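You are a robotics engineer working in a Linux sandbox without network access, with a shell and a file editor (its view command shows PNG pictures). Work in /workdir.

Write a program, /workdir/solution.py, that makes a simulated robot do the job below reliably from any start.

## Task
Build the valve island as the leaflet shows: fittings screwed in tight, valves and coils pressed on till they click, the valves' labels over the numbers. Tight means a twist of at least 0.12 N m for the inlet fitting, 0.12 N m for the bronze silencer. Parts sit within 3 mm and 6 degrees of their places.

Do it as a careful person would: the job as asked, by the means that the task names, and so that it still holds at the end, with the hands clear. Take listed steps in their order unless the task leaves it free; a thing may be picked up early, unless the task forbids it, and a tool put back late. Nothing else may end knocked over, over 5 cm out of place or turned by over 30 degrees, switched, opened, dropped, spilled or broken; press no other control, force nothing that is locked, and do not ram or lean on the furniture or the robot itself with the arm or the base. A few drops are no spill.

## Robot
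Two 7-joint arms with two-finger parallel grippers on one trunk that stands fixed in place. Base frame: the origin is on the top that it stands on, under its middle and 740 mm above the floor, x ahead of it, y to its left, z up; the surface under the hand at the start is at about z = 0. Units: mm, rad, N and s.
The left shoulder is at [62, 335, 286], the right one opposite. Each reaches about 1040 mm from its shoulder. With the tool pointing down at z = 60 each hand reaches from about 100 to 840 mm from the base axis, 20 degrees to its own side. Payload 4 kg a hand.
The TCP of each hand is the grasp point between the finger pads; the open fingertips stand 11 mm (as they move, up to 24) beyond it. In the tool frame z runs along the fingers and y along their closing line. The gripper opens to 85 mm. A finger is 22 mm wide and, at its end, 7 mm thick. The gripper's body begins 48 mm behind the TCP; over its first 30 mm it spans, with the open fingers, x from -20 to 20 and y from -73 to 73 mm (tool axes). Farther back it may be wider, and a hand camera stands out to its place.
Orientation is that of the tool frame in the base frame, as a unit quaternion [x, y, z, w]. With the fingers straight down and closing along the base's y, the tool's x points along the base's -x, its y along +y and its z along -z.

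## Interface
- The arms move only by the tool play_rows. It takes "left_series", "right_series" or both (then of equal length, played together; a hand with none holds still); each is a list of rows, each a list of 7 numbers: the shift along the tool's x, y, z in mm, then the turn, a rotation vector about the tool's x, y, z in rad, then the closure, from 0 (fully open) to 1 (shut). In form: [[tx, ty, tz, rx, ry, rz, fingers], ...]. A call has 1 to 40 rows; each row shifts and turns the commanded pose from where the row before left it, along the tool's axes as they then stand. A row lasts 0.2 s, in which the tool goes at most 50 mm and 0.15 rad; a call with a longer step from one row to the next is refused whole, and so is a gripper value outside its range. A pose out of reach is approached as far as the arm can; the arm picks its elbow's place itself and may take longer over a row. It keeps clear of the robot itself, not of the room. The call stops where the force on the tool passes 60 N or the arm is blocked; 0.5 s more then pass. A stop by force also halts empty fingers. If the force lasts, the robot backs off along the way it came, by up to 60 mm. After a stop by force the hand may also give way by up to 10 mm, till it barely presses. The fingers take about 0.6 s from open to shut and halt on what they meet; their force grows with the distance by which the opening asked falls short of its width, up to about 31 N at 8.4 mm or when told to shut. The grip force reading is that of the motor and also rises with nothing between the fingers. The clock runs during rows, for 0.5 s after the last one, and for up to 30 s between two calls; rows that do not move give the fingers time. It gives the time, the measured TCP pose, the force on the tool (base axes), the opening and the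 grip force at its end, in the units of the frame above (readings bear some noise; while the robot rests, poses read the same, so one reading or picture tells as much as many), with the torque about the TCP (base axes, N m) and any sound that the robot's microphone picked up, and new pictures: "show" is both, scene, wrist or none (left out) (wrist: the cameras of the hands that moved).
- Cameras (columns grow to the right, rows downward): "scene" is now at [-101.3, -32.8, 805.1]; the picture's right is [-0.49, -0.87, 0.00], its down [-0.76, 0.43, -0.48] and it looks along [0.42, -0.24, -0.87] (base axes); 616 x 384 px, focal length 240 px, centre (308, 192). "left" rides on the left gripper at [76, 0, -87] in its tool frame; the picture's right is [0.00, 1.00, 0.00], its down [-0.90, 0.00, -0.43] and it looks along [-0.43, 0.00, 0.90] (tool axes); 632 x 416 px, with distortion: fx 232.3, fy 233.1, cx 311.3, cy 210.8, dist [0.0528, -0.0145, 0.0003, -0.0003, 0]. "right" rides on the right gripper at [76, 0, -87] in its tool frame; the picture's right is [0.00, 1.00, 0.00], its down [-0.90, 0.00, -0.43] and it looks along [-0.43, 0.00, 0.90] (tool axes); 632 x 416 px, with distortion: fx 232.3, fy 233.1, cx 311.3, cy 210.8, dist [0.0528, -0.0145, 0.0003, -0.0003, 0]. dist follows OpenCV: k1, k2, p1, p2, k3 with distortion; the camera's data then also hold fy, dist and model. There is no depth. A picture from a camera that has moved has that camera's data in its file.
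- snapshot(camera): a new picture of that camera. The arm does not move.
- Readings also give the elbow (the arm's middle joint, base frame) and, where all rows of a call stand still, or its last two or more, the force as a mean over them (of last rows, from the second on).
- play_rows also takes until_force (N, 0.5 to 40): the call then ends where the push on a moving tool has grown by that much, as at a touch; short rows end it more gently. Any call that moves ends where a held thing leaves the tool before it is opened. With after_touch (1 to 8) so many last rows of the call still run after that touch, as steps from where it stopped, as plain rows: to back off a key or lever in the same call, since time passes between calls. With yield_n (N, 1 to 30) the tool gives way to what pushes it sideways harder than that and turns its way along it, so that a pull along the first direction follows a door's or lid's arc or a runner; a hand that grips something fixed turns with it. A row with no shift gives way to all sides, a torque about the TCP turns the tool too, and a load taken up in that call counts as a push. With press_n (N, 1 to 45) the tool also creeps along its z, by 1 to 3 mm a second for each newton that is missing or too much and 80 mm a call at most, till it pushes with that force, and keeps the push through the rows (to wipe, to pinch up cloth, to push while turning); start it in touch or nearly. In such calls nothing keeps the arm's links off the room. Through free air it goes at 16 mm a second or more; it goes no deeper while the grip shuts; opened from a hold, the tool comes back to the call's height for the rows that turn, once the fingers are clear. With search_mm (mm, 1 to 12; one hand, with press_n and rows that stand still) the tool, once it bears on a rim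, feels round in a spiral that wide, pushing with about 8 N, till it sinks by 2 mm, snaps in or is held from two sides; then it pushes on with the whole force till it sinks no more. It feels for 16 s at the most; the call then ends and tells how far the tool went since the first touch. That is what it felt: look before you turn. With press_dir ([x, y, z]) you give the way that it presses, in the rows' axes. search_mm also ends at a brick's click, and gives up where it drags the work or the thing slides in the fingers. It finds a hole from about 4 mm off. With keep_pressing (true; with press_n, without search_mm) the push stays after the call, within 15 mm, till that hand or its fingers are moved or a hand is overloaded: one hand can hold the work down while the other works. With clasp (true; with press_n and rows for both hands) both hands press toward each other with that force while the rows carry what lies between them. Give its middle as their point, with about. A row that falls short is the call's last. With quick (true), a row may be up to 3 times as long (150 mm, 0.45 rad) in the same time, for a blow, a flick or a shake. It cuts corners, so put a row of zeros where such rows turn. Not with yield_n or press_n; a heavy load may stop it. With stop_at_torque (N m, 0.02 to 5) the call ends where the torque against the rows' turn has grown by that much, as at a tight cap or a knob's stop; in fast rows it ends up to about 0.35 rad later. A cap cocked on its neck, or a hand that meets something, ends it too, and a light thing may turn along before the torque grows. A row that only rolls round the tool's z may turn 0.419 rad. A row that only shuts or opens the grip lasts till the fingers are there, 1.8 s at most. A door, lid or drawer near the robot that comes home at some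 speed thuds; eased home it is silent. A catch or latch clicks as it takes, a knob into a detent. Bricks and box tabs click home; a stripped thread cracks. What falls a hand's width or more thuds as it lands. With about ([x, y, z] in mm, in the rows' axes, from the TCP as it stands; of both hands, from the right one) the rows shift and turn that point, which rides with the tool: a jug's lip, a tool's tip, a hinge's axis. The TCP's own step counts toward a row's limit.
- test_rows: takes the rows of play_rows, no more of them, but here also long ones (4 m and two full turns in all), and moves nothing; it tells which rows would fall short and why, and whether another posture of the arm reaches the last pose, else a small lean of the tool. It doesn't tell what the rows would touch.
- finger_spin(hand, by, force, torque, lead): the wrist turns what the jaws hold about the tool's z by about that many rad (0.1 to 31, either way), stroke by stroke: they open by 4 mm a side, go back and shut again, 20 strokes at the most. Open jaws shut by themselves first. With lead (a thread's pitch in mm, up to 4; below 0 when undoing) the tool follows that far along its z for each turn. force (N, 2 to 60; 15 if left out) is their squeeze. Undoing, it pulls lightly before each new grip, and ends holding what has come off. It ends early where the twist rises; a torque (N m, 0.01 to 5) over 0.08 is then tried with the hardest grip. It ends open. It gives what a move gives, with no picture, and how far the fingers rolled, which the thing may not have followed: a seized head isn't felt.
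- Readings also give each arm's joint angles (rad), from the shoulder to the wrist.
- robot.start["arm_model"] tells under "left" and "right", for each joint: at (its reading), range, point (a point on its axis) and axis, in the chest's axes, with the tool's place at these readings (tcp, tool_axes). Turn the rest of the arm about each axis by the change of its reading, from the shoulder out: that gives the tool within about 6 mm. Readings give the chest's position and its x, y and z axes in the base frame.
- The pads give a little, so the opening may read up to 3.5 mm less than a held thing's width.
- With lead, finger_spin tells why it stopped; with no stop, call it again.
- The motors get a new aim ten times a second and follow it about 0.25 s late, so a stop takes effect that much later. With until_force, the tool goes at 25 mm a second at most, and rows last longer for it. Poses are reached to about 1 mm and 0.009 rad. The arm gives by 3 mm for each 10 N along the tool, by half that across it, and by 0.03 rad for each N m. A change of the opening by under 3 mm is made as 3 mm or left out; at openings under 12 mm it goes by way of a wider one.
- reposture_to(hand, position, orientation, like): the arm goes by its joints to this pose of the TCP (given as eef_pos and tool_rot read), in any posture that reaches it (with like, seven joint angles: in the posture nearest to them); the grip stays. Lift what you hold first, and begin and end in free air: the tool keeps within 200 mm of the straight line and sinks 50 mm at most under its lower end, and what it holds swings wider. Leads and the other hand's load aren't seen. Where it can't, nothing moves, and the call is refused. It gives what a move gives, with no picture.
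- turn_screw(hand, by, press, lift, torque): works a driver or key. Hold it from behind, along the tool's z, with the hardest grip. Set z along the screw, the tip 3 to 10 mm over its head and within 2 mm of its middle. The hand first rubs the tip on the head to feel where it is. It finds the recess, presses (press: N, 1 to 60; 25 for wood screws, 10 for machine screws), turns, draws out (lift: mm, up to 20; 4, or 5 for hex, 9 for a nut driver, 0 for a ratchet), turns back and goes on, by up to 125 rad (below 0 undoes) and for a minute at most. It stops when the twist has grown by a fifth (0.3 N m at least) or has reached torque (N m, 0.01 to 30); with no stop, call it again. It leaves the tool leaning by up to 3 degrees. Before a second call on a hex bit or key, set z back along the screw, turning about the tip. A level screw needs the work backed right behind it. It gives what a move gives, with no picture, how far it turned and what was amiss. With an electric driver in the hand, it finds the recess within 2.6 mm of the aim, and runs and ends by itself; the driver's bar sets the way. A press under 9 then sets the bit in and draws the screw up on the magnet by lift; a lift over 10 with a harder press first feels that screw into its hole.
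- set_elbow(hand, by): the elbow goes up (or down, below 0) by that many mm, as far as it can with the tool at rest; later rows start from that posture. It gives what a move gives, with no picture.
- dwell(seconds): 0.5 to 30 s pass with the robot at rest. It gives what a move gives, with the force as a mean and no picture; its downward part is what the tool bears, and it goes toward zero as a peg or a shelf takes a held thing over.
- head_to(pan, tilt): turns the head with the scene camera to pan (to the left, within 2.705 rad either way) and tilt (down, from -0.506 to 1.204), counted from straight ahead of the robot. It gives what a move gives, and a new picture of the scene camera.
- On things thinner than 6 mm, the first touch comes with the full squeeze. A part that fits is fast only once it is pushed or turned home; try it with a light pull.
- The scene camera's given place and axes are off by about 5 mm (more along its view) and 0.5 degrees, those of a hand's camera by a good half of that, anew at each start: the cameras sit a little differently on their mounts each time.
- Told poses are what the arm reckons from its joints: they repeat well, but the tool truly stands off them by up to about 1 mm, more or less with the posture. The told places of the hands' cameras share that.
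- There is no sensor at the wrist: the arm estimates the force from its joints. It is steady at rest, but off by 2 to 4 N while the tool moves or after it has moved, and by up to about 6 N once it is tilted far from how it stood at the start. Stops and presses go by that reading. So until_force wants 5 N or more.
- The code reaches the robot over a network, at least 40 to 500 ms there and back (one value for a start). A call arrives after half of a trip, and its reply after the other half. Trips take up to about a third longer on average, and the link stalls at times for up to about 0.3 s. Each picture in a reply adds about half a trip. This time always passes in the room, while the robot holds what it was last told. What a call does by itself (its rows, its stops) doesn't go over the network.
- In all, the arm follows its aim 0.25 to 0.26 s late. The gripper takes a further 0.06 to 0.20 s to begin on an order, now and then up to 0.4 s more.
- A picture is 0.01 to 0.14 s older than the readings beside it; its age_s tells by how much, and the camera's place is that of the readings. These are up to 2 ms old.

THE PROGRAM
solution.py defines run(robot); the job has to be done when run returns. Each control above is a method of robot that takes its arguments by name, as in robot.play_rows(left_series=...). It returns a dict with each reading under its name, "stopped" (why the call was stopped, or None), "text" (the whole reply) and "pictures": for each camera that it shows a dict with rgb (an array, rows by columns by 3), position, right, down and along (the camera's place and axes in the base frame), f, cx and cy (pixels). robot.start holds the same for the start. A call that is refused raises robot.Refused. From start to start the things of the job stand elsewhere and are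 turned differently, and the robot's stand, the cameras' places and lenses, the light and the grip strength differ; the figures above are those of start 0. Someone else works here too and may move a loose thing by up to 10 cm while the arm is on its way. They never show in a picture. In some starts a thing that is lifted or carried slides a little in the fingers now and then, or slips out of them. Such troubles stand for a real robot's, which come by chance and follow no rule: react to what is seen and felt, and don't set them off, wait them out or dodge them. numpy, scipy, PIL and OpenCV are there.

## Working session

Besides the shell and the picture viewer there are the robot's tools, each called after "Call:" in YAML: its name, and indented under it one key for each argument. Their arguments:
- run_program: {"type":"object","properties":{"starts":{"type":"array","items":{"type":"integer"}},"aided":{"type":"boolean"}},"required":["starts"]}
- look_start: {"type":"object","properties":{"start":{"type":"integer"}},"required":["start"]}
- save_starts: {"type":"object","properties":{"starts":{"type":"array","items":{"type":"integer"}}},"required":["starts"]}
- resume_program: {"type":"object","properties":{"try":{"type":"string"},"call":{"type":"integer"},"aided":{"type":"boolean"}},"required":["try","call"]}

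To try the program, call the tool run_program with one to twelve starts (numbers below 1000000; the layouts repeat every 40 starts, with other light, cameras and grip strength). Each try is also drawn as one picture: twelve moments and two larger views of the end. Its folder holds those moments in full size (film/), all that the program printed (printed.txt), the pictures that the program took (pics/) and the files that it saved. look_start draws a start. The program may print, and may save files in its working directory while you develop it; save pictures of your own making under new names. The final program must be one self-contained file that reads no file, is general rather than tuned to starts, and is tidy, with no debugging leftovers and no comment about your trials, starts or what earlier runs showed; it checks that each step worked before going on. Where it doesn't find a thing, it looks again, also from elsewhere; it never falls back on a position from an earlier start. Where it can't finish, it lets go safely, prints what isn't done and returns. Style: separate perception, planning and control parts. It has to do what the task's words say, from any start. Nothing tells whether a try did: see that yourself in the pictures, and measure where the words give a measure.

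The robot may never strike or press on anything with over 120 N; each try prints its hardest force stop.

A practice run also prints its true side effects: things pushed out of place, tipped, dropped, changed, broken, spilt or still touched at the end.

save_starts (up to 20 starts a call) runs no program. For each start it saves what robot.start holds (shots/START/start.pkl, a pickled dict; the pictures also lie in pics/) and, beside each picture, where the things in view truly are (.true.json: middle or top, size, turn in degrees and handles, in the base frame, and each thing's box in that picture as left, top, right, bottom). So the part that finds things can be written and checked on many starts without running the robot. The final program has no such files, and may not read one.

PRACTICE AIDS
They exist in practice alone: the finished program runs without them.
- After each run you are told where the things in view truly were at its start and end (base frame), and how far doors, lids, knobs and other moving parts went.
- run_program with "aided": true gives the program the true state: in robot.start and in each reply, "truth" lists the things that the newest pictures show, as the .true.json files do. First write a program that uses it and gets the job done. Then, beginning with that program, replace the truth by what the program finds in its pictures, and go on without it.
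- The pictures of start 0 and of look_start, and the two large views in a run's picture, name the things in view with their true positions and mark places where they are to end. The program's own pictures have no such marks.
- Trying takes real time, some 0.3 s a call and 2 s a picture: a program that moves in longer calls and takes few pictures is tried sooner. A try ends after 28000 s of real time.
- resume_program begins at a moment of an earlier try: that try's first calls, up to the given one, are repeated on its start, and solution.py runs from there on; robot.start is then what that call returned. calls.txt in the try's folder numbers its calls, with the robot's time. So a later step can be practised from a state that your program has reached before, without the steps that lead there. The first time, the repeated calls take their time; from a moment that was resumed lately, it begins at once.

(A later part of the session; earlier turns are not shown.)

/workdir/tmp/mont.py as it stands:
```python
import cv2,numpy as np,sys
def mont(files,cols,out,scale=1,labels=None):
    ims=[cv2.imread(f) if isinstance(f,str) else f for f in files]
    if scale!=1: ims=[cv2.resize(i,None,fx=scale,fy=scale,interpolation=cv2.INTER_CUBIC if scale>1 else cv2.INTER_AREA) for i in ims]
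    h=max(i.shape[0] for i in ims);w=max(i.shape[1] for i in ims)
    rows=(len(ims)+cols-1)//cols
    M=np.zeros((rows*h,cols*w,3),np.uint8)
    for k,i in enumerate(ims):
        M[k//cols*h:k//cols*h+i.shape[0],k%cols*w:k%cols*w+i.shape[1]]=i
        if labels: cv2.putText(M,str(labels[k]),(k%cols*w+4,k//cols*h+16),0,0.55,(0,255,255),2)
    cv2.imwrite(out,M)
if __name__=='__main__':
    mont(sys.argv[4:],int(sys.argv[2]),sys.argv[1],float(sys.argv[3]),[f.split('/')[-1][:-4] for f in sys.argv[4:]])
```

```bash
cd /workdir && cat dev/p5*.py
```

```text
# ======================================================================================
# Planning
# ======================================================================================

# --- Grasps ---------------------------------------------------------------------------

Grasp = namedtuple("Grasp", "tool width gap toll fits")
"""The tool's pose in a part's frame and the part's width there.

gap is how much wider the fingers come in, toll how much the grasp is shunned,
and fits whether the part can be fitted from it.
"""

HOVER = 65.0
STEEPEST = np.cos(66 * DEG)
WIDE_GAP, NARROW_GAP = 16, 7
HEXAGON_GRIP, HEXAGON_WIDTH, SLIGHT_LEAN = THREAD + 3, 23, 3
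INVERTED_LEANS = (125, 145, 180)
YAWS = [turn(Z, yaw * DEG) for yaw in range(0, 360, 30)]


def pinches(frame, leans, span, depth, width, toll=0.0, fitting=()):
    """Grasps that close along the frame's y on what reaches over a span of its z.

    The hand leans from z towards x, with its camera on either side. The pads stay within
    the span and go no further than depth beyond the axis. From the fitting leans the part can be fitted.
    """
    grasps = []
    for lean, camera in product(leans, (1, -1)):
        sine, cosine = np.sin(lean * DEG), np.cos(lean * DEG)
        approach = -X * sine - Z * cosine
        height = span[0] + 11 * abs(sine) if lean <= 90 else span[1] - 11 * sine
        tip = X * np.sign(lean) * min(11 * abs(cosine) - depth, 0) + Z * height
        tool = frame @ aim(approach, camera * np.cross(Y, -approach), tip - approach * finger_reach(width))
        grasps.append(Grasp(tool, width, WIDE_GAP, toll + (lean / 30) ** 2 * (lean in fitting), lean in fitting))
    return grasps


def valve_grasps(stems):
    """By the sides of its body, by a stem, and from its top to its base."""
    grasps = [grasp for lean in (0, 15, -15, 30, -30)
              for grasp in pinches(np.eye(4), [lean], (15 - abs(lean) / 5, None), 11, 20, fitting=[lean])]
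    for x, side in product(stems, (1, -1)):
        frame, span = shift(x) @ turn(Z, side * 90 * DEG), (VALVE_TOP + 1.5, None)
        grasps += pinches(frame, (25, 35, 45, 55, 65), span, 8, 9) + pinches(frame, (0, 78, 90), span, 8, 9, 0.5)
    for x, side in product((0, -15, -30) if len(stems) == 1 else (0,), (1, -1)):
        frame = shift(x, 0, VALVE_TOP / 2) @ turn(X, side * 90 * DEG)
        grasps += pinches(frame, (0, 25, -25, 45, -45), (-7, None), 11, 26, abs(x) / 30)
    return grasps


def all_round(grasps):
    """Grasps of a round part, each from every side from which it is not the same."""
    return [grasp._replace(tool=yaw @ grasp.tool) for k, yaw in enumerate(YAWS) for grasp in grasps
            if abs(grasp.tool[2, 2]) < 0.9999 or k < len(YAWS) / 2]


def coil_grasps():
    """From any side as it stands on either end, and across its axis as it lies."""
    span = (2, COIL_HEIGHT - 2)
    standing = [grasp for lean in (0, 15, 30, 45)
                for grasp in pinches(np.eye(4), [lean], (7 - lean / 12, None), 11, 22, fitting=(0, 15, 30))]
    return (all_round(standing + pinches(np.eye(4), INVERTED_LEANS, span, 9, 22, 0.5))
            + pinches(np.eye(4), (55, 65, 90), span, 9, 22, 0.5))


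def fitting_grasps(head):
    """By the hexagon, and for want of room by the head, by the thread or from end to end."""
    length, head_width = head.high[0, 2], round(2 * head.low[0, 0])
    standing = [grasp for lean in (0, 15, 30) for grasp in pinches(
        np.eye(4), [lean], (HEXAGON_GRIP - lean / 15, None), 11, HEXAGON_WIDTH, fitting=[0])]
    standing += pinches(np.eye(4), [SLIGHT_LEAN], (HEXAGON_GRIP, None), 11, HEXAGON_WIDTH, 3.0, fitting=[SLIGHT_LEAN])
    grasps = all_round(standing + pinches(np.eye(4), INVERTED_LEANS, (THREAD + 1.5, 30), 9, HEXAGON_WIDTH))
    grasps += pinches(np.eye(4), (35, 45, 55, 65, 90), (THREAD + 1.5, 30), 9, HEXAGON_WIDTH)
    grasps += pinches(np.eye(4), (45, 65, 90), (22, None), 6, head_width, 1.5)
    grasps += pinches(np.eye(4), (92, 115, 135), (None, THREAD - 1), 8, 12, 2.5)
    ends = aim(X, Y, length / 2 * Z)
    return grasps + pinches(ends, (0, 15, -15, 30, -30, 45, -45), (-6, None), 11, round(length), 1.5)


@lru_cache(maxsize=None)
def grasps_of(kind):
    """The plain grasps, and for cramped places the same narrower, shallower or to one side."""
    plain = {"valve": lambda: valve_grasps(kind.stems), "coil": coil_grasps,
             "fitting": lambda: fitting_grasps(kind.shape.solids[-1])}[kind.family]()
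    shifts = [(0, 0), (0, 5)] if kind.family == "valve" else [(0, 0), (6, 0), (-6, 0), (0, 5)]
    return plain + [Grasp(grasp.tool @ shift(aside, 0, -back), grasp.width, NARROW_GAP,
                          grasp.toll + 2 + (abs(aside) + back) / 6, False)
                    for grasp, (aside, back) in product(plain, shifts)]


def style_of(kind, grasp):
    """What tells grasps apart, but for the side from which they take a round part."""
    return (*grasp.tool[slice(3) if kind.family == "valve" else 2].round(2).flat, grasp.gap)


def grasp_frame(kind, T):
    """A part's pose without the roll that makes no odds: a round part lies with its x axis up."""
    if kind.family == "valve":
        return T
    return aim(T[:3, 2], Z if rest_of(T) == "lying" else X, T[:3, 3])


def narrowed(part, width):
    """A held part's grasp once the fingers have closed further, as from a fitting's hexagon on to its head."""
    along = (9 if width > 14 else -9) * (part.kind.family == "fitting")
    return part.grasp._replace(tool=shift(z=along) @ part.grasp.tool, width=round(width))


def regrasped(part, tool):
    """A held part's grasp as it has come out. A part that has tipped much cannot be fitted from it."""
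    held, limit = inverse(part.pose) @ tool, 15 if part.kind.family == "fitting" else 40
    return part.grasp._replace(tool=held, fits=part.grasp.fits and -held[2, 2] > np.cos(limit * DEG))


# --- Free room ------------------------------------------------------------------------

def surface(solids, spacing):
    points = [point for solid in solids for point, _, _ in solid.skin(spacing)]
    points += [a + share * (b - a) for solid in solids for a, b, *_ in solid.edges()
               for share in (0, *middles(np.linalg.norm(b - a), spacing), 1)]
    return np.unique(np.round(np.array(points) / 2), axis=0).astype(np.float32) * 2


@lru_cache(maxsize=None)
def hand_points(opening, spacing=25):
    """Points over the hand's surface, closer together on the fingertips."""
    tips = fingers(opening, [(11, (0, 7), (0, 12))])
    corners = np.vstack([ring for solid in tips for ring in (solid.low, solid.high)])
    return np.vstack([surface(hand_solids(opening) + CAMERA_BODY, spacing), surface(tips, spacing / 2), corners])


@lru_cache(maxsize=None)
def grasping_points(width, gap):
    """Points over the room that the hand takes as it comes in along its axis and shuts."""
    hand, shut = hand_points(width + gap, 12), hand_points(width, 12)
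    return np.vstack([shut[shut[:, 2] > 10]] + [hand - back * Z for back in (0, HOVER / 2, HOVER)])


@lru_cache(maxsize=None)
def part_points(kind):
    return surface(kind.shape.solids, 12)


def load_points(kind, grasp):
    """Points over the hand and the part that it holds."""
    return np.vstack([hand_points(grasp.width), carry(inverse(grasp.tool), part_points(kind))])


Route = namedtuple("Route", "rise postures drop")
"""Straight up by rise, from posture to posture by the joints, and straight down by drop."""

STANCES = [(swivel, wrist) for wrist in (1, -1) for swivel in (0, 0.35, -0.35, 0.7, -0.7)]
MARGIN, LEAST_MARGIN, LOWEST_WAY = 15, 3, 60


def sweep(start, goal):
    """How far the joint that turns most has to turn."""
    return np.abs(goal - start).max(-1)


class Room:
    """The room over the bench as one arm finds it: what it can reach, and by which way."""

    def __init__(self, arm, obstacles, things):
        self.arm, self.floors = arm, {}
        fine = draw_heights(cv2.resize(obstacles, None, fx=5, fy=5, interpolation=cv2.INTER_NEAREST), things)
        tall = cv2.resize(widened(obstacles * (obstacles > 100), 2), None, fx=5, fy=5, interpolation=cv2.INTER_NEAREST)
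        self.exact, self.close = np.uint16(fine), np.uint16(np.maximum(widened(fine, 1), tall))
        self.coarse = cv2.dilate(fine, np.ones((5, 5)))[2::5, 2::5].copy()
        self.for_links = widened(self.coarse, 5) + 55

    def fits(self, tool, points, barely=False):
        points = carry(tool, points)
        return bool((points[:, 2] > map_values(self.exact if barely else self.close, points)).all())

    def low_links(self, joints):
        """For each posture, at how many points the links come too near to something."""
        axes = self.arm.forward(joints)[1]
        spans = [(axes[:, 1], axes[:, 3], (0.5, 0.65, 0.8)), (axes[:, 3], axes[:, 5], (0, 0.2, 0.4, 0.6, 0.8)),
                 (axes[:, 5], axes[:, 6], (0, 0.3, 0.6))]
        points = np.array([a + share * (b - a) for a, b, shares in spans for share in shares])
        return (points[..., 2] < map_values(self.for_links, points)).sum(0)

    def passes(self, start, goal, points, margin=MARGIN):
        """Whether hand, load and links keep clear between two postures, or steadily get clear."""
        if margin not in self.floors:
            self.floors[margin] = np.maximum(widened(self.coarse, margin // 10) + margin, LOWEST_WAY)
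        joints = np.linspace(start, goal, 2 + int(np.abs(goal - start) @ (18, 18, 14, 14, 9, 9, 4)))
        tools = np.float32(self.arm.forward(joints)[0])
        points = np.float32(points) @ tools[:, :3, :3].swapaxes(1, 2) + tools[:, None, :3, 3]
        low = (points[..., 2] < map_values(self.floors[margin], points)).sum(1) + self.low_links(joints)
        return not low[-1] and bool((np.diff(low) <= 0).all())

    def postures(self, moves):
        """For each short move (a few tool poses), the cost and the postures of its best stance."""
        count, length = moves.shape[:2]
        best, postures = np.full(count, np.inf), np.zeros((count, length, 7))
        for swivel, wrist in STANCES:
            toll = 0.8 * swivel ** 2 + 0.6 * (wrist < 0)
            open_ = np.flatnonzero(best > toll)
            joints = self.arm.backward(moves[open_].reshape(-1, 4, 4), swivel, wrist).reshape(-1, length, 7)
            slack = np.minimum(joints - self.arm.limits[:, 0], self.arm.limits[:, 1] - joints).min(1)
            bent = np.abs(joints[..., [3, 5]]).min(1)
            cost = toll + (np.maximum(1 - slack / 0.45, 0) ** 2).sum(1) * 2 + np.maximum(1 - bent / 0.45, 0).sum(1)
            sound = (slack > 0.025).all(1) & (np.ptp(joints, axis=1) < 0.9).all(1) & (bent[:, 0] > 0.2)
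            better = sound & (cost < best[open_])
            best[open_[better]], postures[open_[better]] = cost[better], joints[better]
        return best, postures

    def lifts(self, joints):
        """The heights to which the tool can go straight up, each with its posture."""
        heights = np.array([0, 40, 90, 160, 240, 330])
        tool = self.arm.forward(joints)[0][0]
        ways = self.arm.backward(np.array([raised(tool, height) for height in heights]),
                                 self.arm.swivel(joints), np.sign(joints[5]))
        ways = joints + ways - ways[0]
        sound = (sweep(ways[:-1], ways[1:]) < 0.8) & self.arm.allows(ways[1:], 0.02)
        return [(0, joints)] + list(zip(heights[1:], ways[1:]))[:np.cumprod(sound).sum()]

    def is_open(self, joints, points, barely):
        """Whether a posture can be come to from above."""
        margin = LEAST_MARGIN if barely else MARGIN
        return any(self.passes(high, high, points, margin) for _, high in self.lifts(joints))

    def route(self, start, goal, points, margin=MARGIN):
        """The shortest and lowest way from one posture to another, by way of high ones if need be, or None."""
        firsts, lasts = self.lifts(start), self.lifts(goal)
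        vias = [(0, np.r_[via[:6], (start[6] + goal[6]) / 2]) for via in self.arm.vias]
        heights, postures = map(np.array, zip(*firsts, *vias, *lasts))
        tolls = 0.004 * self.arm.forward(postures)[0][:, 2, 3] + 0.3 * (heights > 0)
        starts, ends = np.arange(len(firsts)), np.arange(len(postures))[-len(lasts):]

        @lru_cache(maxsize=None)
        def passes(a, b):
            return self.passes(postures[a], postures[b], points, margin)

        tolls[starts] += [3 * (not passes(k, k)) for k in starts]
        costs = sweep(postures[:, None], postures) + 0.5 + tolls[:, None] + tolls
        costs[:, starts] = costs[ends] = costs[:, [k for k in ends if not passes(k, k)]] = np.inf
        for _ in range(200):
            totals, before, _ = dijkstra(costs, indices=starts, min_only=True, return_predecessors=True)
            way = [ends[totals[ends].argmin()]]
            if np.isinf(totals[way[0]]):
                break
            while before[way[0]] >= 0:
                way.insert(0, before[way[0]])
            blocked = [(a, b) for a, b in zip(way, way[1:]) if not passes(a, b)]
            if not blocked:
                return Route(heights[way[0]], postures[way], heights[way[-1]])
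            for a, b in blocked:
                costs[a if passes(b, b) else slice(None), b] = np.inf
        return None


# --- What to do next ------------------------------------------------------------------

Trip = namedtuple("Trip", "hand tool posture points load")
"""Where a hand is to go, with points over all that it moves, and the part that it carries."""
Stage = namedtuple("Stage", "seat places tolls")
"""The poses among which a part may be put next, each with a cost of its own."""
Offer = namedtuple("Offer", "cost hand grasp postures")
Transfer = namedtuple("Transfer", "cost hand grasp seat place pick_postures put_postures")
Errand = namedtuple("Errand", "part stages transfer")


def first_of(options):
    """The first of some options that is not None, if there is one."""
    return next(filter(None, options), None)


def stage_of(seat, places):
    """A list with the stage of these poses and tolls, empty if there are none."""
    return [Stage(seat, *map(np.array, zip(*places)))] if places else []


def near_moves(tools):
    """Each tool pose with the poses behind it and above it from which it is come to."""
    return np.stack([tools, tools @ shift(z=-HOVER), shift(z=HOVER) @ tools], 1)


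def is_steep(tools):
    return -tools[..., 2, 2] > STEEPEST


def lean_tolls(tools):
    """What it costs that a tool leans, and that one of its fingers is the lower."""
    return 1.5 * (1 + tools[:, 2, 2]) + 12 * tools[:, 2, 1] ** 2


def in_port(part, transfer):
    """Whether a fitting already stands in the port to which it is to go."""
    offset = part.pose[:3, 3] - transfer.place[:3, 3]
    return bool(transfer.seat) and part.kind.family == "fitting" and (np.abs(offset) < (5, 5, THREAD + 3)).all()


def screwing_pose(tool, fitting):
    """The tool pose for turning a fitting: centred on its hexagon, and leaning no more than slightly."""
    upright = aim(-Z, tool[:3, 0], tool[:3, 3])
    axes = blend(upright, tool, SLIGHT_LEAN * DEG / max(angle_between(upright, tool), SLIGHT_LEAN * DEG))
    return pose(axes[:3, :3], fitting[:3, 3] + HEXAGON_GRIP * Z) @ shift(z=-finger_reach(HEXAGON_WIDTH))


class Planner:
    """Chooses hands, grasps, places and ways, for the bench and the arms as they stand.

    busy is the hand at work; the other one waits in its parked posture.
    """

    def __init__(self, arms, bench, joints, busy):
        self.arms, self.bench, self.joints, self.busy = arms, bench, joints, busy
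        self.obstacles, self.rooms, self.to_come = bench.obstacles(), {}, []

    def after(self, hand, posture):
        """The planner for when that hand has come to that posture."""
        later = copy(self)
        later.joints, later.busy = {**self.joints, hand: posture}, hand
        return later

    def room(self, hand, without=None):
        if (hand, without) not in self.rooms:
            other = next(name for name in HANDS if name != hand)
            posture = self.joints[other] if self.busy is None else self.arms[other].parked(self.joints[other])
            things = self.bench.things(without) + self.bench.robot_body + self.arms[other].outline(posture, 0)
            self.rooms[hand, without] = Room(self.arms[hand], self.obstacles, things + self.to_come)
        return self.rooms[hand, without]

    def effort(self, hand, postures):
        """The cost of getting to these postures, with that of a change of hands."""
        return 0.25 * sweep(self.joints[hand], postures) + 1.2 * (hand != self.busy)

    def route(self, trip, margin=MARGIN):
        return self.room(trip.hand, trip.load).route(self.joints[trip.hand], trip.posture, trip.points, margin)

    def parking(self, hand):
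        posture = self.arms[hand].parked(self.joints[hand])
        return Trip(hand, self.arms[hand].forward(posture)[0][0], posture, hand_points(FULL_OPENING), None)

    def look(self, target, far, facing=None, shun=()):
        """A trip that brings a camera about that far from the target, or None.

        It looks from the side that the target is facing, if given, and not from the sides to shun.
        """
        ray, tools, tolls = unit(HAND_CAMERA[:3, 2] - 0.17 * HAND_CAMERA[:3, 1]), [], []
        for yaw, lean, further in product(YAWS, (0, -20, 20, -35), (1, 1.2, 1.45)):
            T = yaw @ aim(-Z, X) @ turn(Y, lean * DEG)
            back = -T[:3, :3] @ ray
            if facing is None or back @ facing > 0.5:
                tools.append(shift(*(target + back * far * further - carry(T, HAND_CAMERA[:3, 3]))) @ T)
                tolls.append(abs(lean) / 40 + 5 * (further - 1) + 3 * sum(back @ side > 0.8 for side in shun))
        points, trials = hand_points(FULL_OPENING), []
        for hand in HANDS:
            costs, postures = self.room(hand).postures(np.array(tools)[:, None])
            costs += tolls + self.effort(hand, postures[:, 0])
            trials += [(costs[k], Trip(hand, tools[k], postures[k, 0], points, None))
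                       for k in np.flatnonzero(np.isfinite(costs))]

        def sees(trip):
            room, eye = self.room(trip.hand), carry(trip.tool, HAND_CAMERA[:3, 3])
            line = np.linspace(target + 45 * unit(eye - target), eye, 40)
            line = line[map_values(self.bench.seen, line)]
            return room.fits(np.eye(4), line) and room.passes(trip.posture, trip.posture, points)

        trips = (trip for _, trip in sorted(trials, key=lambda trial: trial[0]))
        return next(filter(self.route, islice(filter(sees, trips), 6)), None)

    def spots(self, part, away):
        """Well seen places on the bare mat with room for a part, and how cramped each is."""
        bench = self.bench
        taken = footprint(bench.things(part), 0) | (self.obstacles > 0) | (widened(self.obstacles, 7) > 100)
        taken |= footprint(bench.robot_body, 5) | (CELLS[..., 0] < 90)
        free = bench.bare & bench.searched_area() & (bench.sharpness < SHARP) & ~taken & ~around(part.middle, away)
        room = cv2.distanceTransform(np.uint8(free), cv2.DIST_L2, 5) * CELL
        least, spots = part.kind.shape.radius + 12, []
        worth = np.minimum(room, least + 40) - 0.04 * np.linalg.norm(CELLS - bench.manifold[:3, 3], axis=-1)
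        worth[room < least] = -np.inf
        while len(spots) < 20 and np.isfinite(worth.max()):
            cell = np.unravel_index(worth.argmax(), MAP_SIZE)
            spots.append((CELLS[cell], max(1 - (room[cell] - least) / 40, 0)))
            worth[around(CELLS[cell], 90)] = -np.inf
        return spots

    def stages(self, part, seat, away=0):
        """The part's seat, if given, then the places where it may stand, where it may lie, and stand on its head."""
        kind, bench, stages = part.kind, self.bench, []
        goal, rolls = bench.manifold @ seat.place if seat else part.pose, YAWS[:1 if kind.family == "valve" else None]
        if seat:
            stages += stage_of(seat, [(goal @ roll, 0.0) for roll in rolls])
        for rest in ("upright", "lying", "inverted"):
            rests = [grasp_frame(kind, resting) @ roll for resting in kind.rests if rest_of(resting) == rest
                     for roll in rolls[:None if rest == "lying" else 1]]
            places = self.bench_places(part, rests, goal, away)
            if rest == "upright" and kind.family == "fitting":
                places += [(hole @ yaw, -3.0) for hole, yaw in product(bench.rack_places(), YAWS)]
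            stages += stage_of(None, places)
        return stages

    def bench_places(self, part, rests, goal, away=0):
        """Poses on free spots, each with a toll for being cramped and far from a goal."""
        return [(shift(*spot) @ yaw @ resting, cramped + 0.002 * np.linalg.norm(spot - goal[:3, 3]))
                for (spot, cramped), yaw, resting in product(self.spots(part, away), YAWS, rests)]

    def admits(self, part, hand, grasp, place, postures, gap):
        """Whether hand and arm have room at a place of the part, with the fingers that much wider.

        On the manifold, the fingertips that hold a valve go into the gaps between the stations.
        """
        room, tool, barely = self.room(hand, part), place @ grasp.tool, grasp.gap == NARROW_GAP
        between = part.kind.family == "valve" and grasp.fits and abs(place[2, 3] - DECK) < 3
        return (room.fits(raised(tool, 14 * between), grasping_points(grasp.width, gap), barely)
                and not room.low_links(postures).any()
                and room.is_open(postures[1], hand_points(grasp.width + gap), barely))

    def is_vacant(self, part, place):
        """Whether no other loose part lies at a place, and the mat is bare if it is on the bench."""
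        points = carry(place, part_points(part.kind))
        others = [other for other in self.bench.loose() if other is not part and distance(other.pose, place) < 130]
        return (all(other.kind.shape.depth(carry(inverse(other.pose), points)).min() > 4 for other in others)
                and (points[:, 2].min() > 2.5 or map_values(self.bench.bare, points).all()))

    def offers(self, part, start, stage):
        """The best grasps by which a part can be taken from a pose and might be put at a stage."""
        frame, grasps, offers = grasp_frame(part.kind, start), grasps_of(part.kind), []
        tools = frame @ np.array([grasp.tool for grasp in grasps])
        ups = np.unique(stage.places[:, 2, :3].round(2), axis=0)
        steep = is_steep(tools) & (-ups @ frame[:3, :3].T @ tools[:, :3, 2].T > STEEPEST).any(0)
        chosen = [k for k in np.flatnonzero(steep) if grasps[k].fits or not stage.seat]
        grasps, tools = [grasps[k] for k in chosen], tools[chosen]
        for hand in HANDS if chosen else ():
            costs, postures = self.room(hand, part).postures(near_moves(tools))
            costs += self.effort(hand, postures[:, 1]) + lean_tolls(tools)
            costs += [grasp.toll + 1.5 * part.failures[hand, id(grasp)] for grasp in grasps]
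            styles = Counter()
            for k in np.argsort(costs)[:np.isfinite(costs).sum()]:
                style = style_of(part.kind, grasps[k])
                if styles[style] < 2 and self.admits(part, hand, grasps[k], frame, postures[k], grasps[k].gap):
                    styles[style] += 1
                    offers.append(Offer(costs[k], hand, grasps[k], postures[k]))
                if styles.total() == (8 if stage.seat else 6):
                    break
        return offers

    def transfers(self, part, offers, stage):
        """The transfers to a stage for which there is reach and room, the cheapest first."""
        trials = []
        for cost, hand, grasp, here in offers:
            tools = stage.places @ grasp.tool
            steep = np.flatnonzero(is_steep(tools) & (grasp.fits or not stage.seat))
            costs, postures = self.room(hand, part).postures(near_moves(tools[steep]))
            costs += cost + stage.tolls[steep] + 0.25 * sweep(here[2], postures[:, 2]) + lean_tolls(tools[steep])
            trials += [Transfer(total, hand, grasp, stage.seat, stage.places[k], here, there)
                       for total, k, there in zip(costs, steep, postures) if np.isfinite(total)]
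        for transfer in sorted(trials, key=lambda trial: trial.cost)[:600]:
            if self.has_room(part, transfer):
                yield transfer

    def has_room(self, part, transfer):
        _, hand, grasp, _, place, _, postures = transfer
        return self.admits(part, hand, grasp, raised(place, 1.5), postures, NARROW_GAP) and self.is_vacant(part, place)

    def cheapest(self, part, offers, stages):
        """The cheapest transfer to the last stage, counting the way on through the others, or None."""
        found, tried = [], []
        for transfer in self.transfers(part, offers, stages[-1]):
            cost, hand, grasp, _, place, here, there = transfer
            frame = grasp_frame(part.kind, place)
            if len(stages) > 1 and any(np.allclose(frame, other) for other in tried):
                continue
            tried.append(frame)
            if len(stages) > 1:
                later = self.after(hand, there[1])
                onward = later.cheapest(part, later.offers(part, place, stages[-2]), stages[:-1])
                cost += onward.cost if onward else np.inf
            if np.isfinite(cost) and self.room(hand, part).route(here[2], there[2], load_points(part.kind, grasp)):
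                found.append(transfer._replace(cost=cost))
            if len(found) > 3 * (len(stages) == 2) or len(tried) > 24:
                break
        return min(found, key=lambda transfer: transfer.cost, default=None)

    def transfer(self, part, stages):
        """The transfer that brings a part to the earliest stage that it can, or None."""
        return first_of(self.cheapest(part, self.offers(part, part.pose, stages[k]), stages[:k + 1])
                        for k in range(len(stages)))

    def delivery(self, part, stages):
        """Where a part in the hand goes: as far as can be, else anywhere, at worst as it hangs; None if nowhere."""
        offers = [Offer(0.0, part.hand, part.grasp, np.tile(self.joints[part.hand], (3, 1)))]
        lowest = carry(part.pose @ part.grasp.tool, load_points(part.kind, part.grasp))[:, 2].min()
        hanging = shift(*-part.middle[:2], -lowest) @ part.pose
        resorts = stages[1:] + stage_of(None, self.bench_places(part, [hanging], part.pose))
        choices = [stages[:k + 1] for k in range(len(stages))] + [[stage] for stage in resorts]
        return first_of(self.cheapest(part, offers, chosen) for chosen in choices)

    def removal(self, part):
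        """The errand of putting a part down further off, or None."""
        for stage in self.stages(part, None, away=150):
            transfer = self.transfer(part, [stage])
            if transfer:
                return Errand(part, [stage], transfer)
        return None

    def clearing(self, part):
        """The removal of a loose neighbour of a hemmed-in part, or None."""
        gaps = {other: np.linalg.norm(other.middle - part.middle) for other in self.bench.loose() if other is not part}
        return first_of(self.removal(other) for other in sorted(gaps, key=gaps.get) if gaps[other] < 130)

    def least_cost(self, part, stages):
        return min((offer.cost for stage in stages for offer in self.offers(part, part.pose, stage)), default=np.inf)

    def gets_hemmed_in(self, part):
        """Whether the parts that are fitted before it will make a part much harder to take."""
        turn_comes = max((k for k, seat in enumerate(SEATS) if seat.kind is part.kind), default=0)
        later = copy(self)
        later.rooms = {}
        later.to_come = [(seat.kind.shape, self.bench.manifold @ seat.place) for seat in SEATS[:turn_comes]]
        if all(distance(part.pose, T) > 140 for _, T in later.to_come):
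            return False
        stages = self.stages(part, None)
        return later.least_cost(part, stages) > self.least_cost(part, stages) + 2

    def precaution(self, seat):
        """The removal of a part that is wanted after this seat and would get hemmed in, or None."""
        for part in self.bench.loose():
            is_due = not part.is_vetted and part.kind is not seat.kind
            part.is_vetted = part.kind is not seat.kind
            errand = is_due and self.gets_hemmed_in(part) and self.removal(part)
            if errand:
                return errand
        return None

    def candidates(self, seat, tool):
        """The loose parts for a seat: first those that gave no trouble, lie on the island, stand, and are near."""
        return sorted(self.bench.loose(seat.kind), key=lambda part: (
            part.failures.total() // 2, part.middle[2] < DECK, rest_of(part.pose) != "upright",
            distance(part.pose, tool)))
```

```bash
cd /workdir && awk '/back coil at station 6 is fitted|rear coil at station 6 is fitted|front coil at station 5 is fitted|station 5 is fitted/{n=NR} {a[NR]=$0} END{for(i=n;i<=NR;i++)print a[i]}' runs/037_start82/log.txt | grep -v "^  [0-9]* [0-9]* \(play\|repo\)" | cut -c1-200 | head -90
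```

```text
>> The rear coil at station 6 is fitted.
TAKE coil [187.7  -2.9  10.7] z[0.59, 0.81, 0.0] x54 left tool [185.9  -5.2  27.9] z[0.34, 0.46, -0.82] x-126 w 22 7 -> lying [ 255.5 -269.5   10.7] label inf cpu 166
  714 view l [ 102.4 -125.6  105. ] cpu 166
>> Setback: the coil wants another grasp
  716 view l [  84.7 -149.3  146.2] cpu 166
  720 view l [172.6 -41.1 199.4] cpu 168
>> Setback: no coil can be brought to its seat
  721 view l [172.6 -41.1 199.4] cpu 170
TAKE coil [189.4  -1.3  10.7] z[0.62, 0.78, 0.0] x51 left tool [185.8  -5.8  32. ] z[0.36, 0.45, -0.82] x-129 w 22 7 -> lying [ 255.5 -269.5   10.7] label inf cpu 172
  727 view l [  96.6 -122.8  109.6] cpu 172
>> Setback: the coil wants another grasp
  729 view l [  78.8 -146.   150.3] cpu 173
  733 view l [172.8 -40.5 199. ] cpu 175
>> Setback: no coil can be brought to its seat
  734 view l [172.8 -40.5 199. ] cpu 175
TAKE coil [189.4  -1.5  10.7] z[0.62, 0.78, 0.0] x51 left tool [185.8  -6.   32. ] z[0.36, 0.45, -0.82] x-129 w 22 7 -> lying [ 255.5 -269.5   10.7] label inf cpu 177
  740 view l [  97.2 -122.9  109. ] cpu 178
>> Setback: the coil wants another grasp
  742 view l [  78.7 -145.8  151.3] cpu 178
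  746 view l [173.  -40.7 199.4] cpu 179
>> Setback: no coil can be brought to its seat
  747 view l [173.  -40.7 199.4] cpu 180
TAKE coil [189.4  -1.3  10.7] z[0.62, 0.78, 0.0] x52 left tool [185.8  -5.8  32. ] z[0.36, 0.45, -0.82] x-128 w 22 7 -> lying [ 255.5 -269.5   10.7] label inf cpu 182
  753 view l [  96.5 -122.8  109.5] cpu 183
>> Setback: the coil wants another grasp
  755 view l [  78.7 -145.5  150.8] cpu 183
  759 view l [173.3 -39.9 199.8] cpu 184
>> Setback: no coil can be brought to its seat
  760 view l [173.3 -39.9 199.8] cpu 185
TAKE coil [189.4  -1.4  10.7] z[0.62, 0.78, 0.0] x51 left tool [185.8  -6.   32. ] z[0.36, 0.45, -0.82] x-129 w 22 7 -> lying [ 255.5 -269.5   10.7] label inf cpu 187
  766 view l [  96.5 -122.8  109. ] cpu 187
>> Setback: the coil wants another grasp
  768 view l [  77.9 -145.   150.9] cpu 188
  772 view l [172.5 -40.3 199.6] cpu 189
>> Setback: no coil can be brought to its seat
  773 view l [172.5 -40.3 199.6] cpu 190
TAKE coil [189.5  -1.4  10.7] z[0.61, 0.79, 0.0] x52 left tool [186.   -5.9  32. ] z[0.35, 0.46, -0.82] x-128 w 22 7 -> lying [ 255.5 -269.5   10.7] label inf cpu 192
  779 view l [  98.7 -124.4  108.9] cpu 192
>> Setback: the coil wants another grasp
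  781 view l [  81.1 -147.6  150.3] cpu 192
  785 view l [173.2 -40.4 198.9] cpu 193
>> Setback: no coil can be brought to its seat
  786 view l [173.2 -40.4 198.9] cpu 194
  789 view l [171.8 -41.2 199.1] cpu 195
>> Setback: no coil can be brought to its seat
  790 view l [171.8 -41.2 199.1] cpu 196
TAKE coil [189.5  -1.2  10.7] z[0.61, 0.79, 0.0] x53 left tool [186.   -5.7  32. ] z[0.35, 0.46, -0.82] x-127 w 22 7 -> lying [ 255.5 -269.5   10.7] label inf cpu 198
  796 view l [  99.5 -124.6  109.5] cpu 198
>> Setback: the coil wants another grasp
  798 view l [  82.  -147.7  150.5] cpu 199
  802 view l [172.5 -41.1 199.7] cpu 200
>> Setback: no coil can be brought to its seat
  803 view l [172.5 -41.1 199.7] cpu 201
TAKE coil [189.4  -1.5  10.7] z[0.62, 0.79, 0.0] x52 left tool [185.8  -6.   32. ] z[0.35, 0.45, -0.82] x-128 w 22 7 -> lying [ 255.5 -269.5   10.7] label inf cpu 203
  809 view l [  97.4 -123.6  108.7] cpu 203
>> Setback: the coil wants another grasp
  811 view l [  79.  -146.5  150.5] cpu 203
  815 view l [172.5 -40.6 199.6] cpu 205
>> Setback: no coil can be brought to its seat
  816 view l [172.5 -40.6 199.6] cpu 205
TAKE coil [189.6  -1.3  10.7] z[0.61, 0.79, 0.0] x52 left tool [186.   -5.8  32. ] z[0.35, 0.45, -0.82] x-128 w 22 7 -> lying [ 255.5 -269.5   10.7] label inf cpu 207
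  822 view l [  98.7 -123.9  108.5] cpu 207
>> Setback: the coil wants another grasp
  824 view l [  80.1 -146.6  151.1] cpu 208
  828 view l [172.  -41.1 199.3] cpu 209
>> Setback: no coil can be brought to its seat
  829 view l [172.  -41.1 199.3] cpu 210
TAKE coil [189.4  -1.3  10.7] z[0.61, 0.79, 0.0] x52 left tool [185.9  -5.9  32. ] z[0.35, 0.45, -0.82] x-128 w 22 7 -> lying [ 255.5 -269.5   10.7] label inf cpu 212
  835 view l [  97.5 -123.9  109.6] cpu 212
>> Setback: the coil wants another grasp
  837 view l [  79.3 -146.4  150.9] cpu 213
  841 view l [173.  -40.9 199.1] cpu 214
>> Setback: no coil can be brought to its seat
  842 view l [173.  -40.9 199.1] cpu 215
TAKE coil [189.4  -1.5  10.7] z[0.61, 0.79, 0.0] x52 left tool [185.9  -6.   32. ] z[0.35, 0.45, -0.82] x-128 w 22 7 -> lying [ 255.5 -269.5   10.7] label inf cpu 217
  848 view l [  97.9 -123.8  108.9] cpu 217
>> Setback: the coil wants another grasp
  850 view l [  80.  -146.5  150.2] cpu 217
  854 view l [173.2 -40.9 198.7] cpu 218
>> Setback: no coil can be brought to its seat
  855 view l [173.2 -40.9 198.7] cpu 219
  858 view l [171.9 -41.7 198.7] cpu 220
>> Setback: no coil can be brought to its seat
  859 view l [171.9 -41.7 198.7] cpu 221
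>> Gave up: too many setbacks with the front coil at station 6
>> Not done: front coil at station 6
END cpu 221
```

```bash
cd /workdir && cat tmp/k6.py; cat tmp/ds.py; grep -n "Setback\|forget\|SEARCH\|found\|FALLEN" runs/037_start82/log.txt | sed -n 1,60p | cut -c1-220 | grep -v "found.*doubted \[\]" | head -30; ls runs/037_start82/pics | tail -5
```

```text
import sys; sys.path.insert(0,'tmp')
from ds import *
run=sys.argv[1]; arms=arms_of(int(run.split('start')[1])); ims=[]
for n in sys.argv[2:]:
    d=V(f'{run}/v{int(n):04d}.pkl'); b=bench_of(d,arms)
    im=mapimg(draw_heights(b.obstacles(),b.things()+b.robot_body),4)[60:460,150:750].copy()
    t=d['tool'][:3,3]; cv2.circle(im,(int((1100-t[1])*.4)-150,int((1000-t[0])*.4)-60),5,(255,255,255),-1); cv2.putText(im,n,(5,390),0,0.7,(255,255,255),2)
    ims.append(np.hstack([im,cv2.resize(gam(d['pic']['rgb'][...,::-1],.7),(608,400))]))
cv2.imwrite('tmp/o.png',np.vstack(ims))
import sys,time; sys.path.insert(0,'/workdir/tmp')
from lib import *
KIND={k.name:k for k in NEEDED}; KIND['solenoid coil']=COIL; KIND['bronze silencer']=SILENCER
def body_of(arms): return [(MAST,np.eye(4))]+[(COLUMN,shift(*a.foot)) for a in arms.values()]
def mkview(d,arms,things=()):
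    bl=[(hand_outline(round(d['width'])),d['tool'])]+body_of(arms)+[l for h,a in arms.items() for l in a.outline(d['joints'][h],12)[:3]]
    return View(d['pic'],d['camera'],bl,things,d['mat'])
def build(run):
    s=int(run.split('start')[1]); arms=arms_of(s); fs=sorted(glob.glob(run+'/v*.pkl')); ds=[V(f) for f in fs]
    M=ds[-1]['manifold']; vs=[mkview(d,arms,[(MANIFOLD,M)]) for d in ds]
    things={}
    for k,d in enumerate(ds):
        for t in d['truth']:
            if t['name'] in KIND: things.setdefault((t['name'],tuple(t['centre'])),[t,[]])[1].append(k)
    out=[]
    for (name,c),(t,ks) in things.items():
        kind=KIND[name]; c=np.array(c); 
        moved=NEEDED[kind]==1 and sum(n==name for n,_ in things)>1
        cand=[k for k in (ks if moved else range(len(ds))) if vs[k].shows(c[None])[0] and vs[k].frames(c,25)]
        cand=sorted(cand,key=lambda k: vs[k].scale(c))[:3]
        if not cand: continue
        best=(0,None)
        for resting in kind.rests:
            if kind is COIL and resting is not kind.rests[0]: continue
            if kind.family=='valve' and (rest_of(resting)=='upright')!=(c[2]>15): continue
            if kind.family=='fitting' and rest_of(resting)!='lying': continue
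            for yaw in ([0] if kind is COIL else np.arange(36)*10*DEG):
              for roll in ([0,20,40] if kind.family=='fitting' else [0]):
                T=turn(Z,yaw)@resting@turn(Z,roll*DEG); T=shift(*((c-carry(T,kind.shape.middle))*(1,1,0)))@T
                sc=sum(edge_support(vs[k],kind.shape,T) for k in cand[:1])
                T=refine([(vs[k],kind.shape,np.eye(4)) for k in cand[:2]],lambda v: shift(*(c+(*v[:2],0)))@turn(Z,v[2])@shift(*-c)@T,(1.5,1.5,0.1),(4,2.5,1.5))
                sc=np.mean([edge_support(vs[k],kind.shape,T) for k in cand])
                if sc>best[0]: best=(sc,T)
        out.append(dict(name=kind.name,c=c,T=best[1],sup=best[0],views=ks if moved else None,yaw=t['yaw']))
    return dict(run=run,s=s,fs=fs,M=M,things=out)
if __name__=='__main__':
    from multiprocessing import Pool
    cv2.setNumThreads(1)
    R=Pool(2).map(build,sorted(glob.glob('runs/017*')))
    pickle.dump(R,open('tmp/ds.pkl','wb'))
    for r in R: print(r['s'],len(r['things']),' '.join('%s:%.2f/%.1f'%(t['name'][:2],t['sup'],np.linalg.norm((carry(t['T'],KIND[t['name']].shape.middle)-t['c'])[:2])) for t in r['things']))
def bench_of(d,arms):
    b=Bench(body_of(arms)); b.manifold=d['manifold']; b.rack=d['rack']; b.ceiling=d['ceiling'].astype(np.float32); b.bare=d['bare'].copy(); b.sharpness=d['sharp'].astype(float)
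    if 'seen' in d: b.seen=d['seen'].copy()
    SE={s.name:s for s in SEATS}
    for name,T,seat,hand,label,scale in d['parts']:
        p=Part(type('S',(),dict(kind=KIND[name],pose=T,scale=scale,merit=1))); p.seat=SE.get(seat); p.hand=hand; p.label=label; b.parts.append(p)
    return b
def mapimg(H,z=3,top=300):
    im=cv2.applyColorMap(np.uint8(255*np.sqrt(np.clip(H/top,0,1)))[::-1,::-1],cv2.COLORMAP_TURBO); return cv2.resize(im,(220*z,140*z),interpolation=cv2.INTER_NEAREST)
def dump_bench(b):
    return dict(manifold=b.manifold,rack=b.rack,ceiling=b.ceiling.astype(np.uint16),bare=b.bare,seen=b.seen,sharp=b.sharpness.astype(np.float16),parts=[(p.kind.name,p.pose,p.seat and p.seat.name,p.hand,p.label,p.scale) for p in b.parts])
10:    found [('coil', 'u', [333.0, 21.0], 0.57), ('green valve', 'l', [112.0, 19.0], 0.53), ('yellow valve', 'l', [437.0, -82.0], 0.48), ('coil', 'u', [368.0, -218.0], 0.41), ('coil', 'u', [193.0, -37.0], 0.41), ('coil'
13:    found [('silencer', 'l', [325.0, -347.0], 0.5), ('coil', 'u', [526.0, -331.0], 0.48), ('silencer', 'l', [437.0, -470.0], 0.46), ('inlet fitting', 'l', [211.0, -319.0], 0.43), ('coil', 'u', [355.0, -427.0], 0.29)] 
161:>> Setback: the right hand fell short: stopped in row 4 (right hand): the held thing left the tool; the commanded pose is now the measured one
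162:    forget silencer [ 439.4 -468.7   62.5]
167:SEARCH silencer
383:  REFUSED left reposture_to was refused: it found no way there; nothing moved [141.5, 136.8, 98.6] [1.33, 0.47, -0.03, 2.21, 0.18, 0.89, 0.16] [298.0, 234.0, 205.0] [-0.4, 0.83, -0.49, 1.72, -0.25, 1.64, 2.6]
434:  REFUSED left reposture_to was refused: it found no way there; nothing moved [405.7, -72.2, 334.4] [1.07, 0.55, -0.07, 1.13, 0.47, 1.54, 1.4] [411.0, 196.0, 273.0] [1.14, 0.81, 0.48, 1.45, 0.48, 1.74, -2.34]
552:>> Setback: the left hand fell short: stopped in row 4 (left hand): the held thing left the tool; the commanded pose is now the measured one
553:    forget orange valve [ 401.6 -105.7   73.9]
558:SEARCH orange valve
674:>> Setback: the right hand fell short: stopped in row 4 (right hand): the held thing left the tool; the commanded pose is now the measured one
675:    forget coil [190.9 -36.8  81.7]
680:SEARCH coil
838:>> Setback: the coil wants another grasp
844:>> Setback: no coil can be brought to its seat
852:>> Setback: the coil wants another grasp
858:>> Setback: no coil can be brought to its seat
866:>> Setback: the coil wants another grasp
872:>> Setback: no coil can be brought to its seat
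880:>> Setback: the coil wants another grasp
886:>> Setback: no coil can be brought to its seat
894:>> Setback: the coil wants another grasp
900:>> Setback: no coil can be brought to its seat
908:>> Setback: the coil wants another grasp
914:>> Setback: no coil can be brought to its seat
918:>> Setback: no coil can be brought to its seat
926:>> Setback: the coil wants another grasp
932:>> Setback: no coil can be brought to its seat
940:>> Setback: the coil wants another grasp
946:>> Setback: no coil can be brought to its seat
891_scene.png
893_left.json
893_left.png
894_left.json
894_left.png
```

View /workdir/runs/037_start82/film.png

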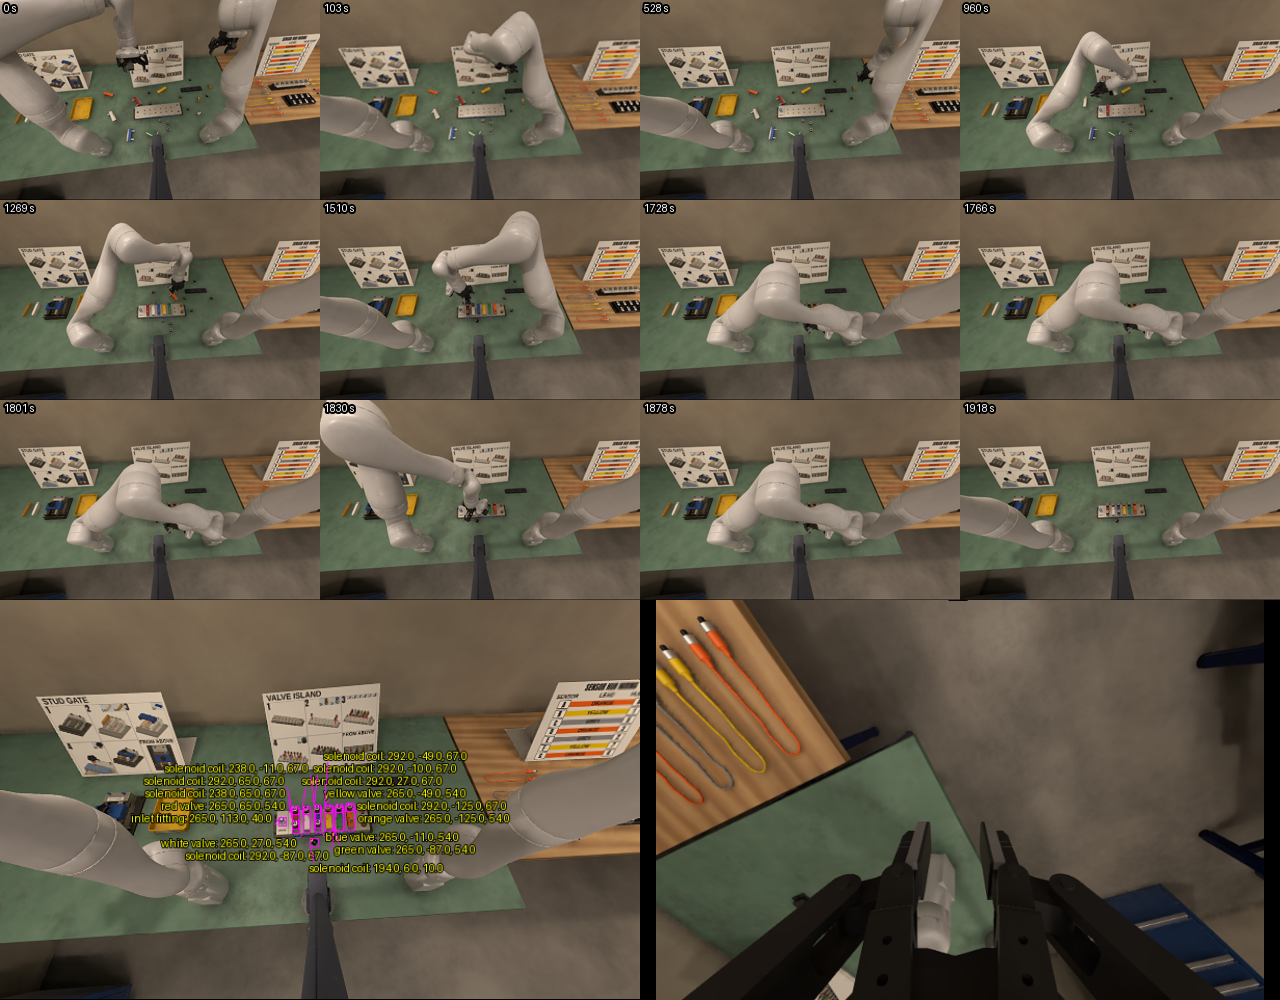

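```bash
cd /workdir && export OMP_NUM_THREADS=1; cat tmp/lib.py; sed -n 668,700p runs/037_start82/log.txt | cut -c1-200; python3 tmp/k6.py runs/037_start82 714 720
```

```text
import glob,os
for _f in sorted(glob.glob('/workdir/dev/p[0-9]*.py')):
    exec(compile(open(_f).read(),_f,'exec'))
import pickle
from mont import mont
def L(f): return pickle.load(open(f,'rb'))
def gam(i,g=0.6): return (255*(np.clip(i,0,255)/255.)**g).astype(np.uint8)
def toolpose(last,h): return pose(Rotation.from_quat(last[h+'_tool_rot']).as_matrix(),last[h+'_eef_pos'])
def overlay(view,items,zoom=4,crop=None,pad=12,g=0.7):
    pts=[]
    for shape,T in items:
        i=shape.edges_seen(carry(inverse(T),view.eye)); P=carry(T,shape.edge[i]); P=P[view.shows(P,skip=shape)]; pts.append(view.project(P))
    allp=np.vstack(pts) if pts else np.zeros((0,2))
    if crop is None:
        if len(allp)==0: crop=(0,0,*view.size)
        else:
            a=np.maximum(allp.min(0)-pad,0).astype(int); b=np.minimum(allp.max(0)+pad,view.size).astype(int); crop=(*a,*b)
    im=gam(view.rgb[crop[1]:crop[3],crop[0]:crop[2],::-1],g)
    if zoom>20: zoom=zoom/max(im.shape[:2])
    im=cv2.resize(im,None,fx=zoom,fy=zoom,interpolation=cv2.INTER_CUBIC)
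    for p in allp:
        q=np.round((p-crop[:2]+0.5)*zoom-0.5).astype(int)
        if 0<=q[0]<im.shape[1] and 0<=q[1]<im.shape[0]: im[q[1]:q[1]+1+(zoom>1.9),q[0]:q[0]+1+(zoom>1.9)]=(255,0,255)
    return im
np.set_printoptions(precision=2,suppress=True,linewidth=170)
def ortho(view,T,xs,ys,z,res):
    # picture: up = +x, right = -y of frame T
    a=np.arange(xs[1],xs[0],-res); b=np.arange(ys[1],ys[0],-res)
    A,B=np.meshgrid(a,b,indexing='ij'); P=carry(T,np.dstack([A,B,np.full(A.shape,z)]))
    m=view.project(P).astype(np.float32)
    return cv2.remap(view.rgb,m,None,cv2.INTER_LINEAR)[...,::-1].astype(np.uint8).copy()
def truth(s):
    import json
    th={}
    for c in ['scene','left','right']:
        for t in json.load(open(f'/workdir/shots/{s}/pics/000_{c}.true.json'))['things']: th[(t['name'],tuple(t['centre']))]=t
    return list(th.values())
def V(f):
    d=L(f); d['pic']['rgb']=cv2.imdecode(d['pic']['rgb'],1); return d
def arms_of(s):
    st=L(f'/workdir/shots/{s%40}/start.pkl'); chest=pose(np.array(st["chest axes"]).T, st["chest position"])
    return {h:Arm(st['arm_model'][h],chest) for h in HANDS}
  573 1462 play r [191.9 -36.4  96. ] w 38.0 F [0.0, -1.3, 0.9]
  574 view r [266.1 -36.9 185.5] cpu 140
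  575 1464 play r [191.5 -36.9  79.3] w 38.0 F [-1.4, -1.0, 1.0]
  576 1467 play r [191.5 -37.2  30.9] w 38.0 F [-0.5, -0.8, 0.6] {'until_force': 7}
  577 1469 play r [191.5 -37.2  31.2] w 20.9 F [-0.4, -1.3, 0.5]
  578 1470 play r [190.9 -36.8  92.7] w 0.0 F [0.4, -1.1, 1.8] stopped in row 4 (right hand): the held thing left the tool; the commanded pose is now the measured one
>> Setback: the right hand fell short: stopped in row 4 (right hand): the held thing left the tool; the commanded pose is now the measured one
    forget coil [190.9 -36.8  81.7]
  579 1471 play r [191.3 -37.   92.7] w 15.9 F [-0.7, -1.7, 0.5]
  580 1472 play r [191.  -37.3 142.9] w 15.9 F [-1.5, -0.2, -1.1]
  581 view r [265.1 -37.8 232.5] cpu 140
    found [('coil', 'l', [194.0, 6.0], 0.36)] doubted []
SEARCH coil
TAKE coil [123.1 -86.    0. ] z[0.0, 0.0, 1.0] x-3 right tool [126.1 -80.9  32. ] z[-0.13, -0.22, -0.97] x60 w 22 16 -> seat [290.7  26.2  56. ] label inf cpu 142
  583 1476 play r [191.  -37.1 142.5] w 38.0 F [-1.6, 0.5, -0.6]
  584 1481 repo r [134.3 -66.1  94.9] w 38.0 F [-0.1, -2.3, 1.5]
  585 view r [181.8  15.9 162.3] cpu 142
  586 1483 play r [134.2 -70.6  78.6] w 38.0 F [-0.7, -2.4, 2.2]
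  587 1486 play r [127.6 -81.5  31.9] w 38.0 F [-0.9, -0.7, 0.9] {'until_force': 7}
  588 1488 play r [127.6 -81.5  32. ] w 21.5 F [-1.0, -0.6, 0.9]
  589 1489 play r [127.9 -81.3  97.1] w 21.5 F [-2.3, -0.8, -0.6]
  590 1490 play r [127.6 -81.4 137.1] w 21.5 F [-1.6, -1.0, 0.9]
  591 1493 repo r [290.7  31.5 153.3] w 21.5 F [-1.1, -1.7, 0.3]
  592 view r [290.6 126.4 220.4] cpu 143
    in hand [-0.1 -0.  -0.4] tip -0 paint 0.89 edge 0.65 share 1.00
    place off [0.8 0.5 0. ]
PUT coil [291.5  26.7  56. ] z[0.0, 0.0, 1.0] x30 tool [291.5  32.3  87.6] z[0.0, -0.26, -0.97] x90 rear coil at station 2
  593 1496 play r [291.   32.3 140.2] w 21.5 F [-0.2, -1.3, 1.7]
  594 1497 play r [291.6  32.  122.5] w 21.5 F [-1.7, -1.6, 0.4]
  595 1500 play r [291.8  31.9  89.4] w 21.5 F [0.7, -2.2, 2.0] {'until_force': 7} stopped in row 10 (right hand): the force on the tool changed by as much as was asked; the commanded pose now lies on
  596 1501 play r [291.7  31.9  89.4] w 21.5 F [-0.3, -1.8, 2.7] {'until_force': 7} stopped in row 1 (right hand): the force on the tool changed by as much as was asked; the commanded pose now lies on
  597 1503 play r [291.9  32.1  89. ] w 21.5 F [-0.7, -4.6, 17.0] {'press_n': 18}
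  598 1505 play r [292.1  33.   85.1] w 21.2 F [-3.3, -7.4, 24.4] {'press_n': 27} {'heard': 'snap'}
```

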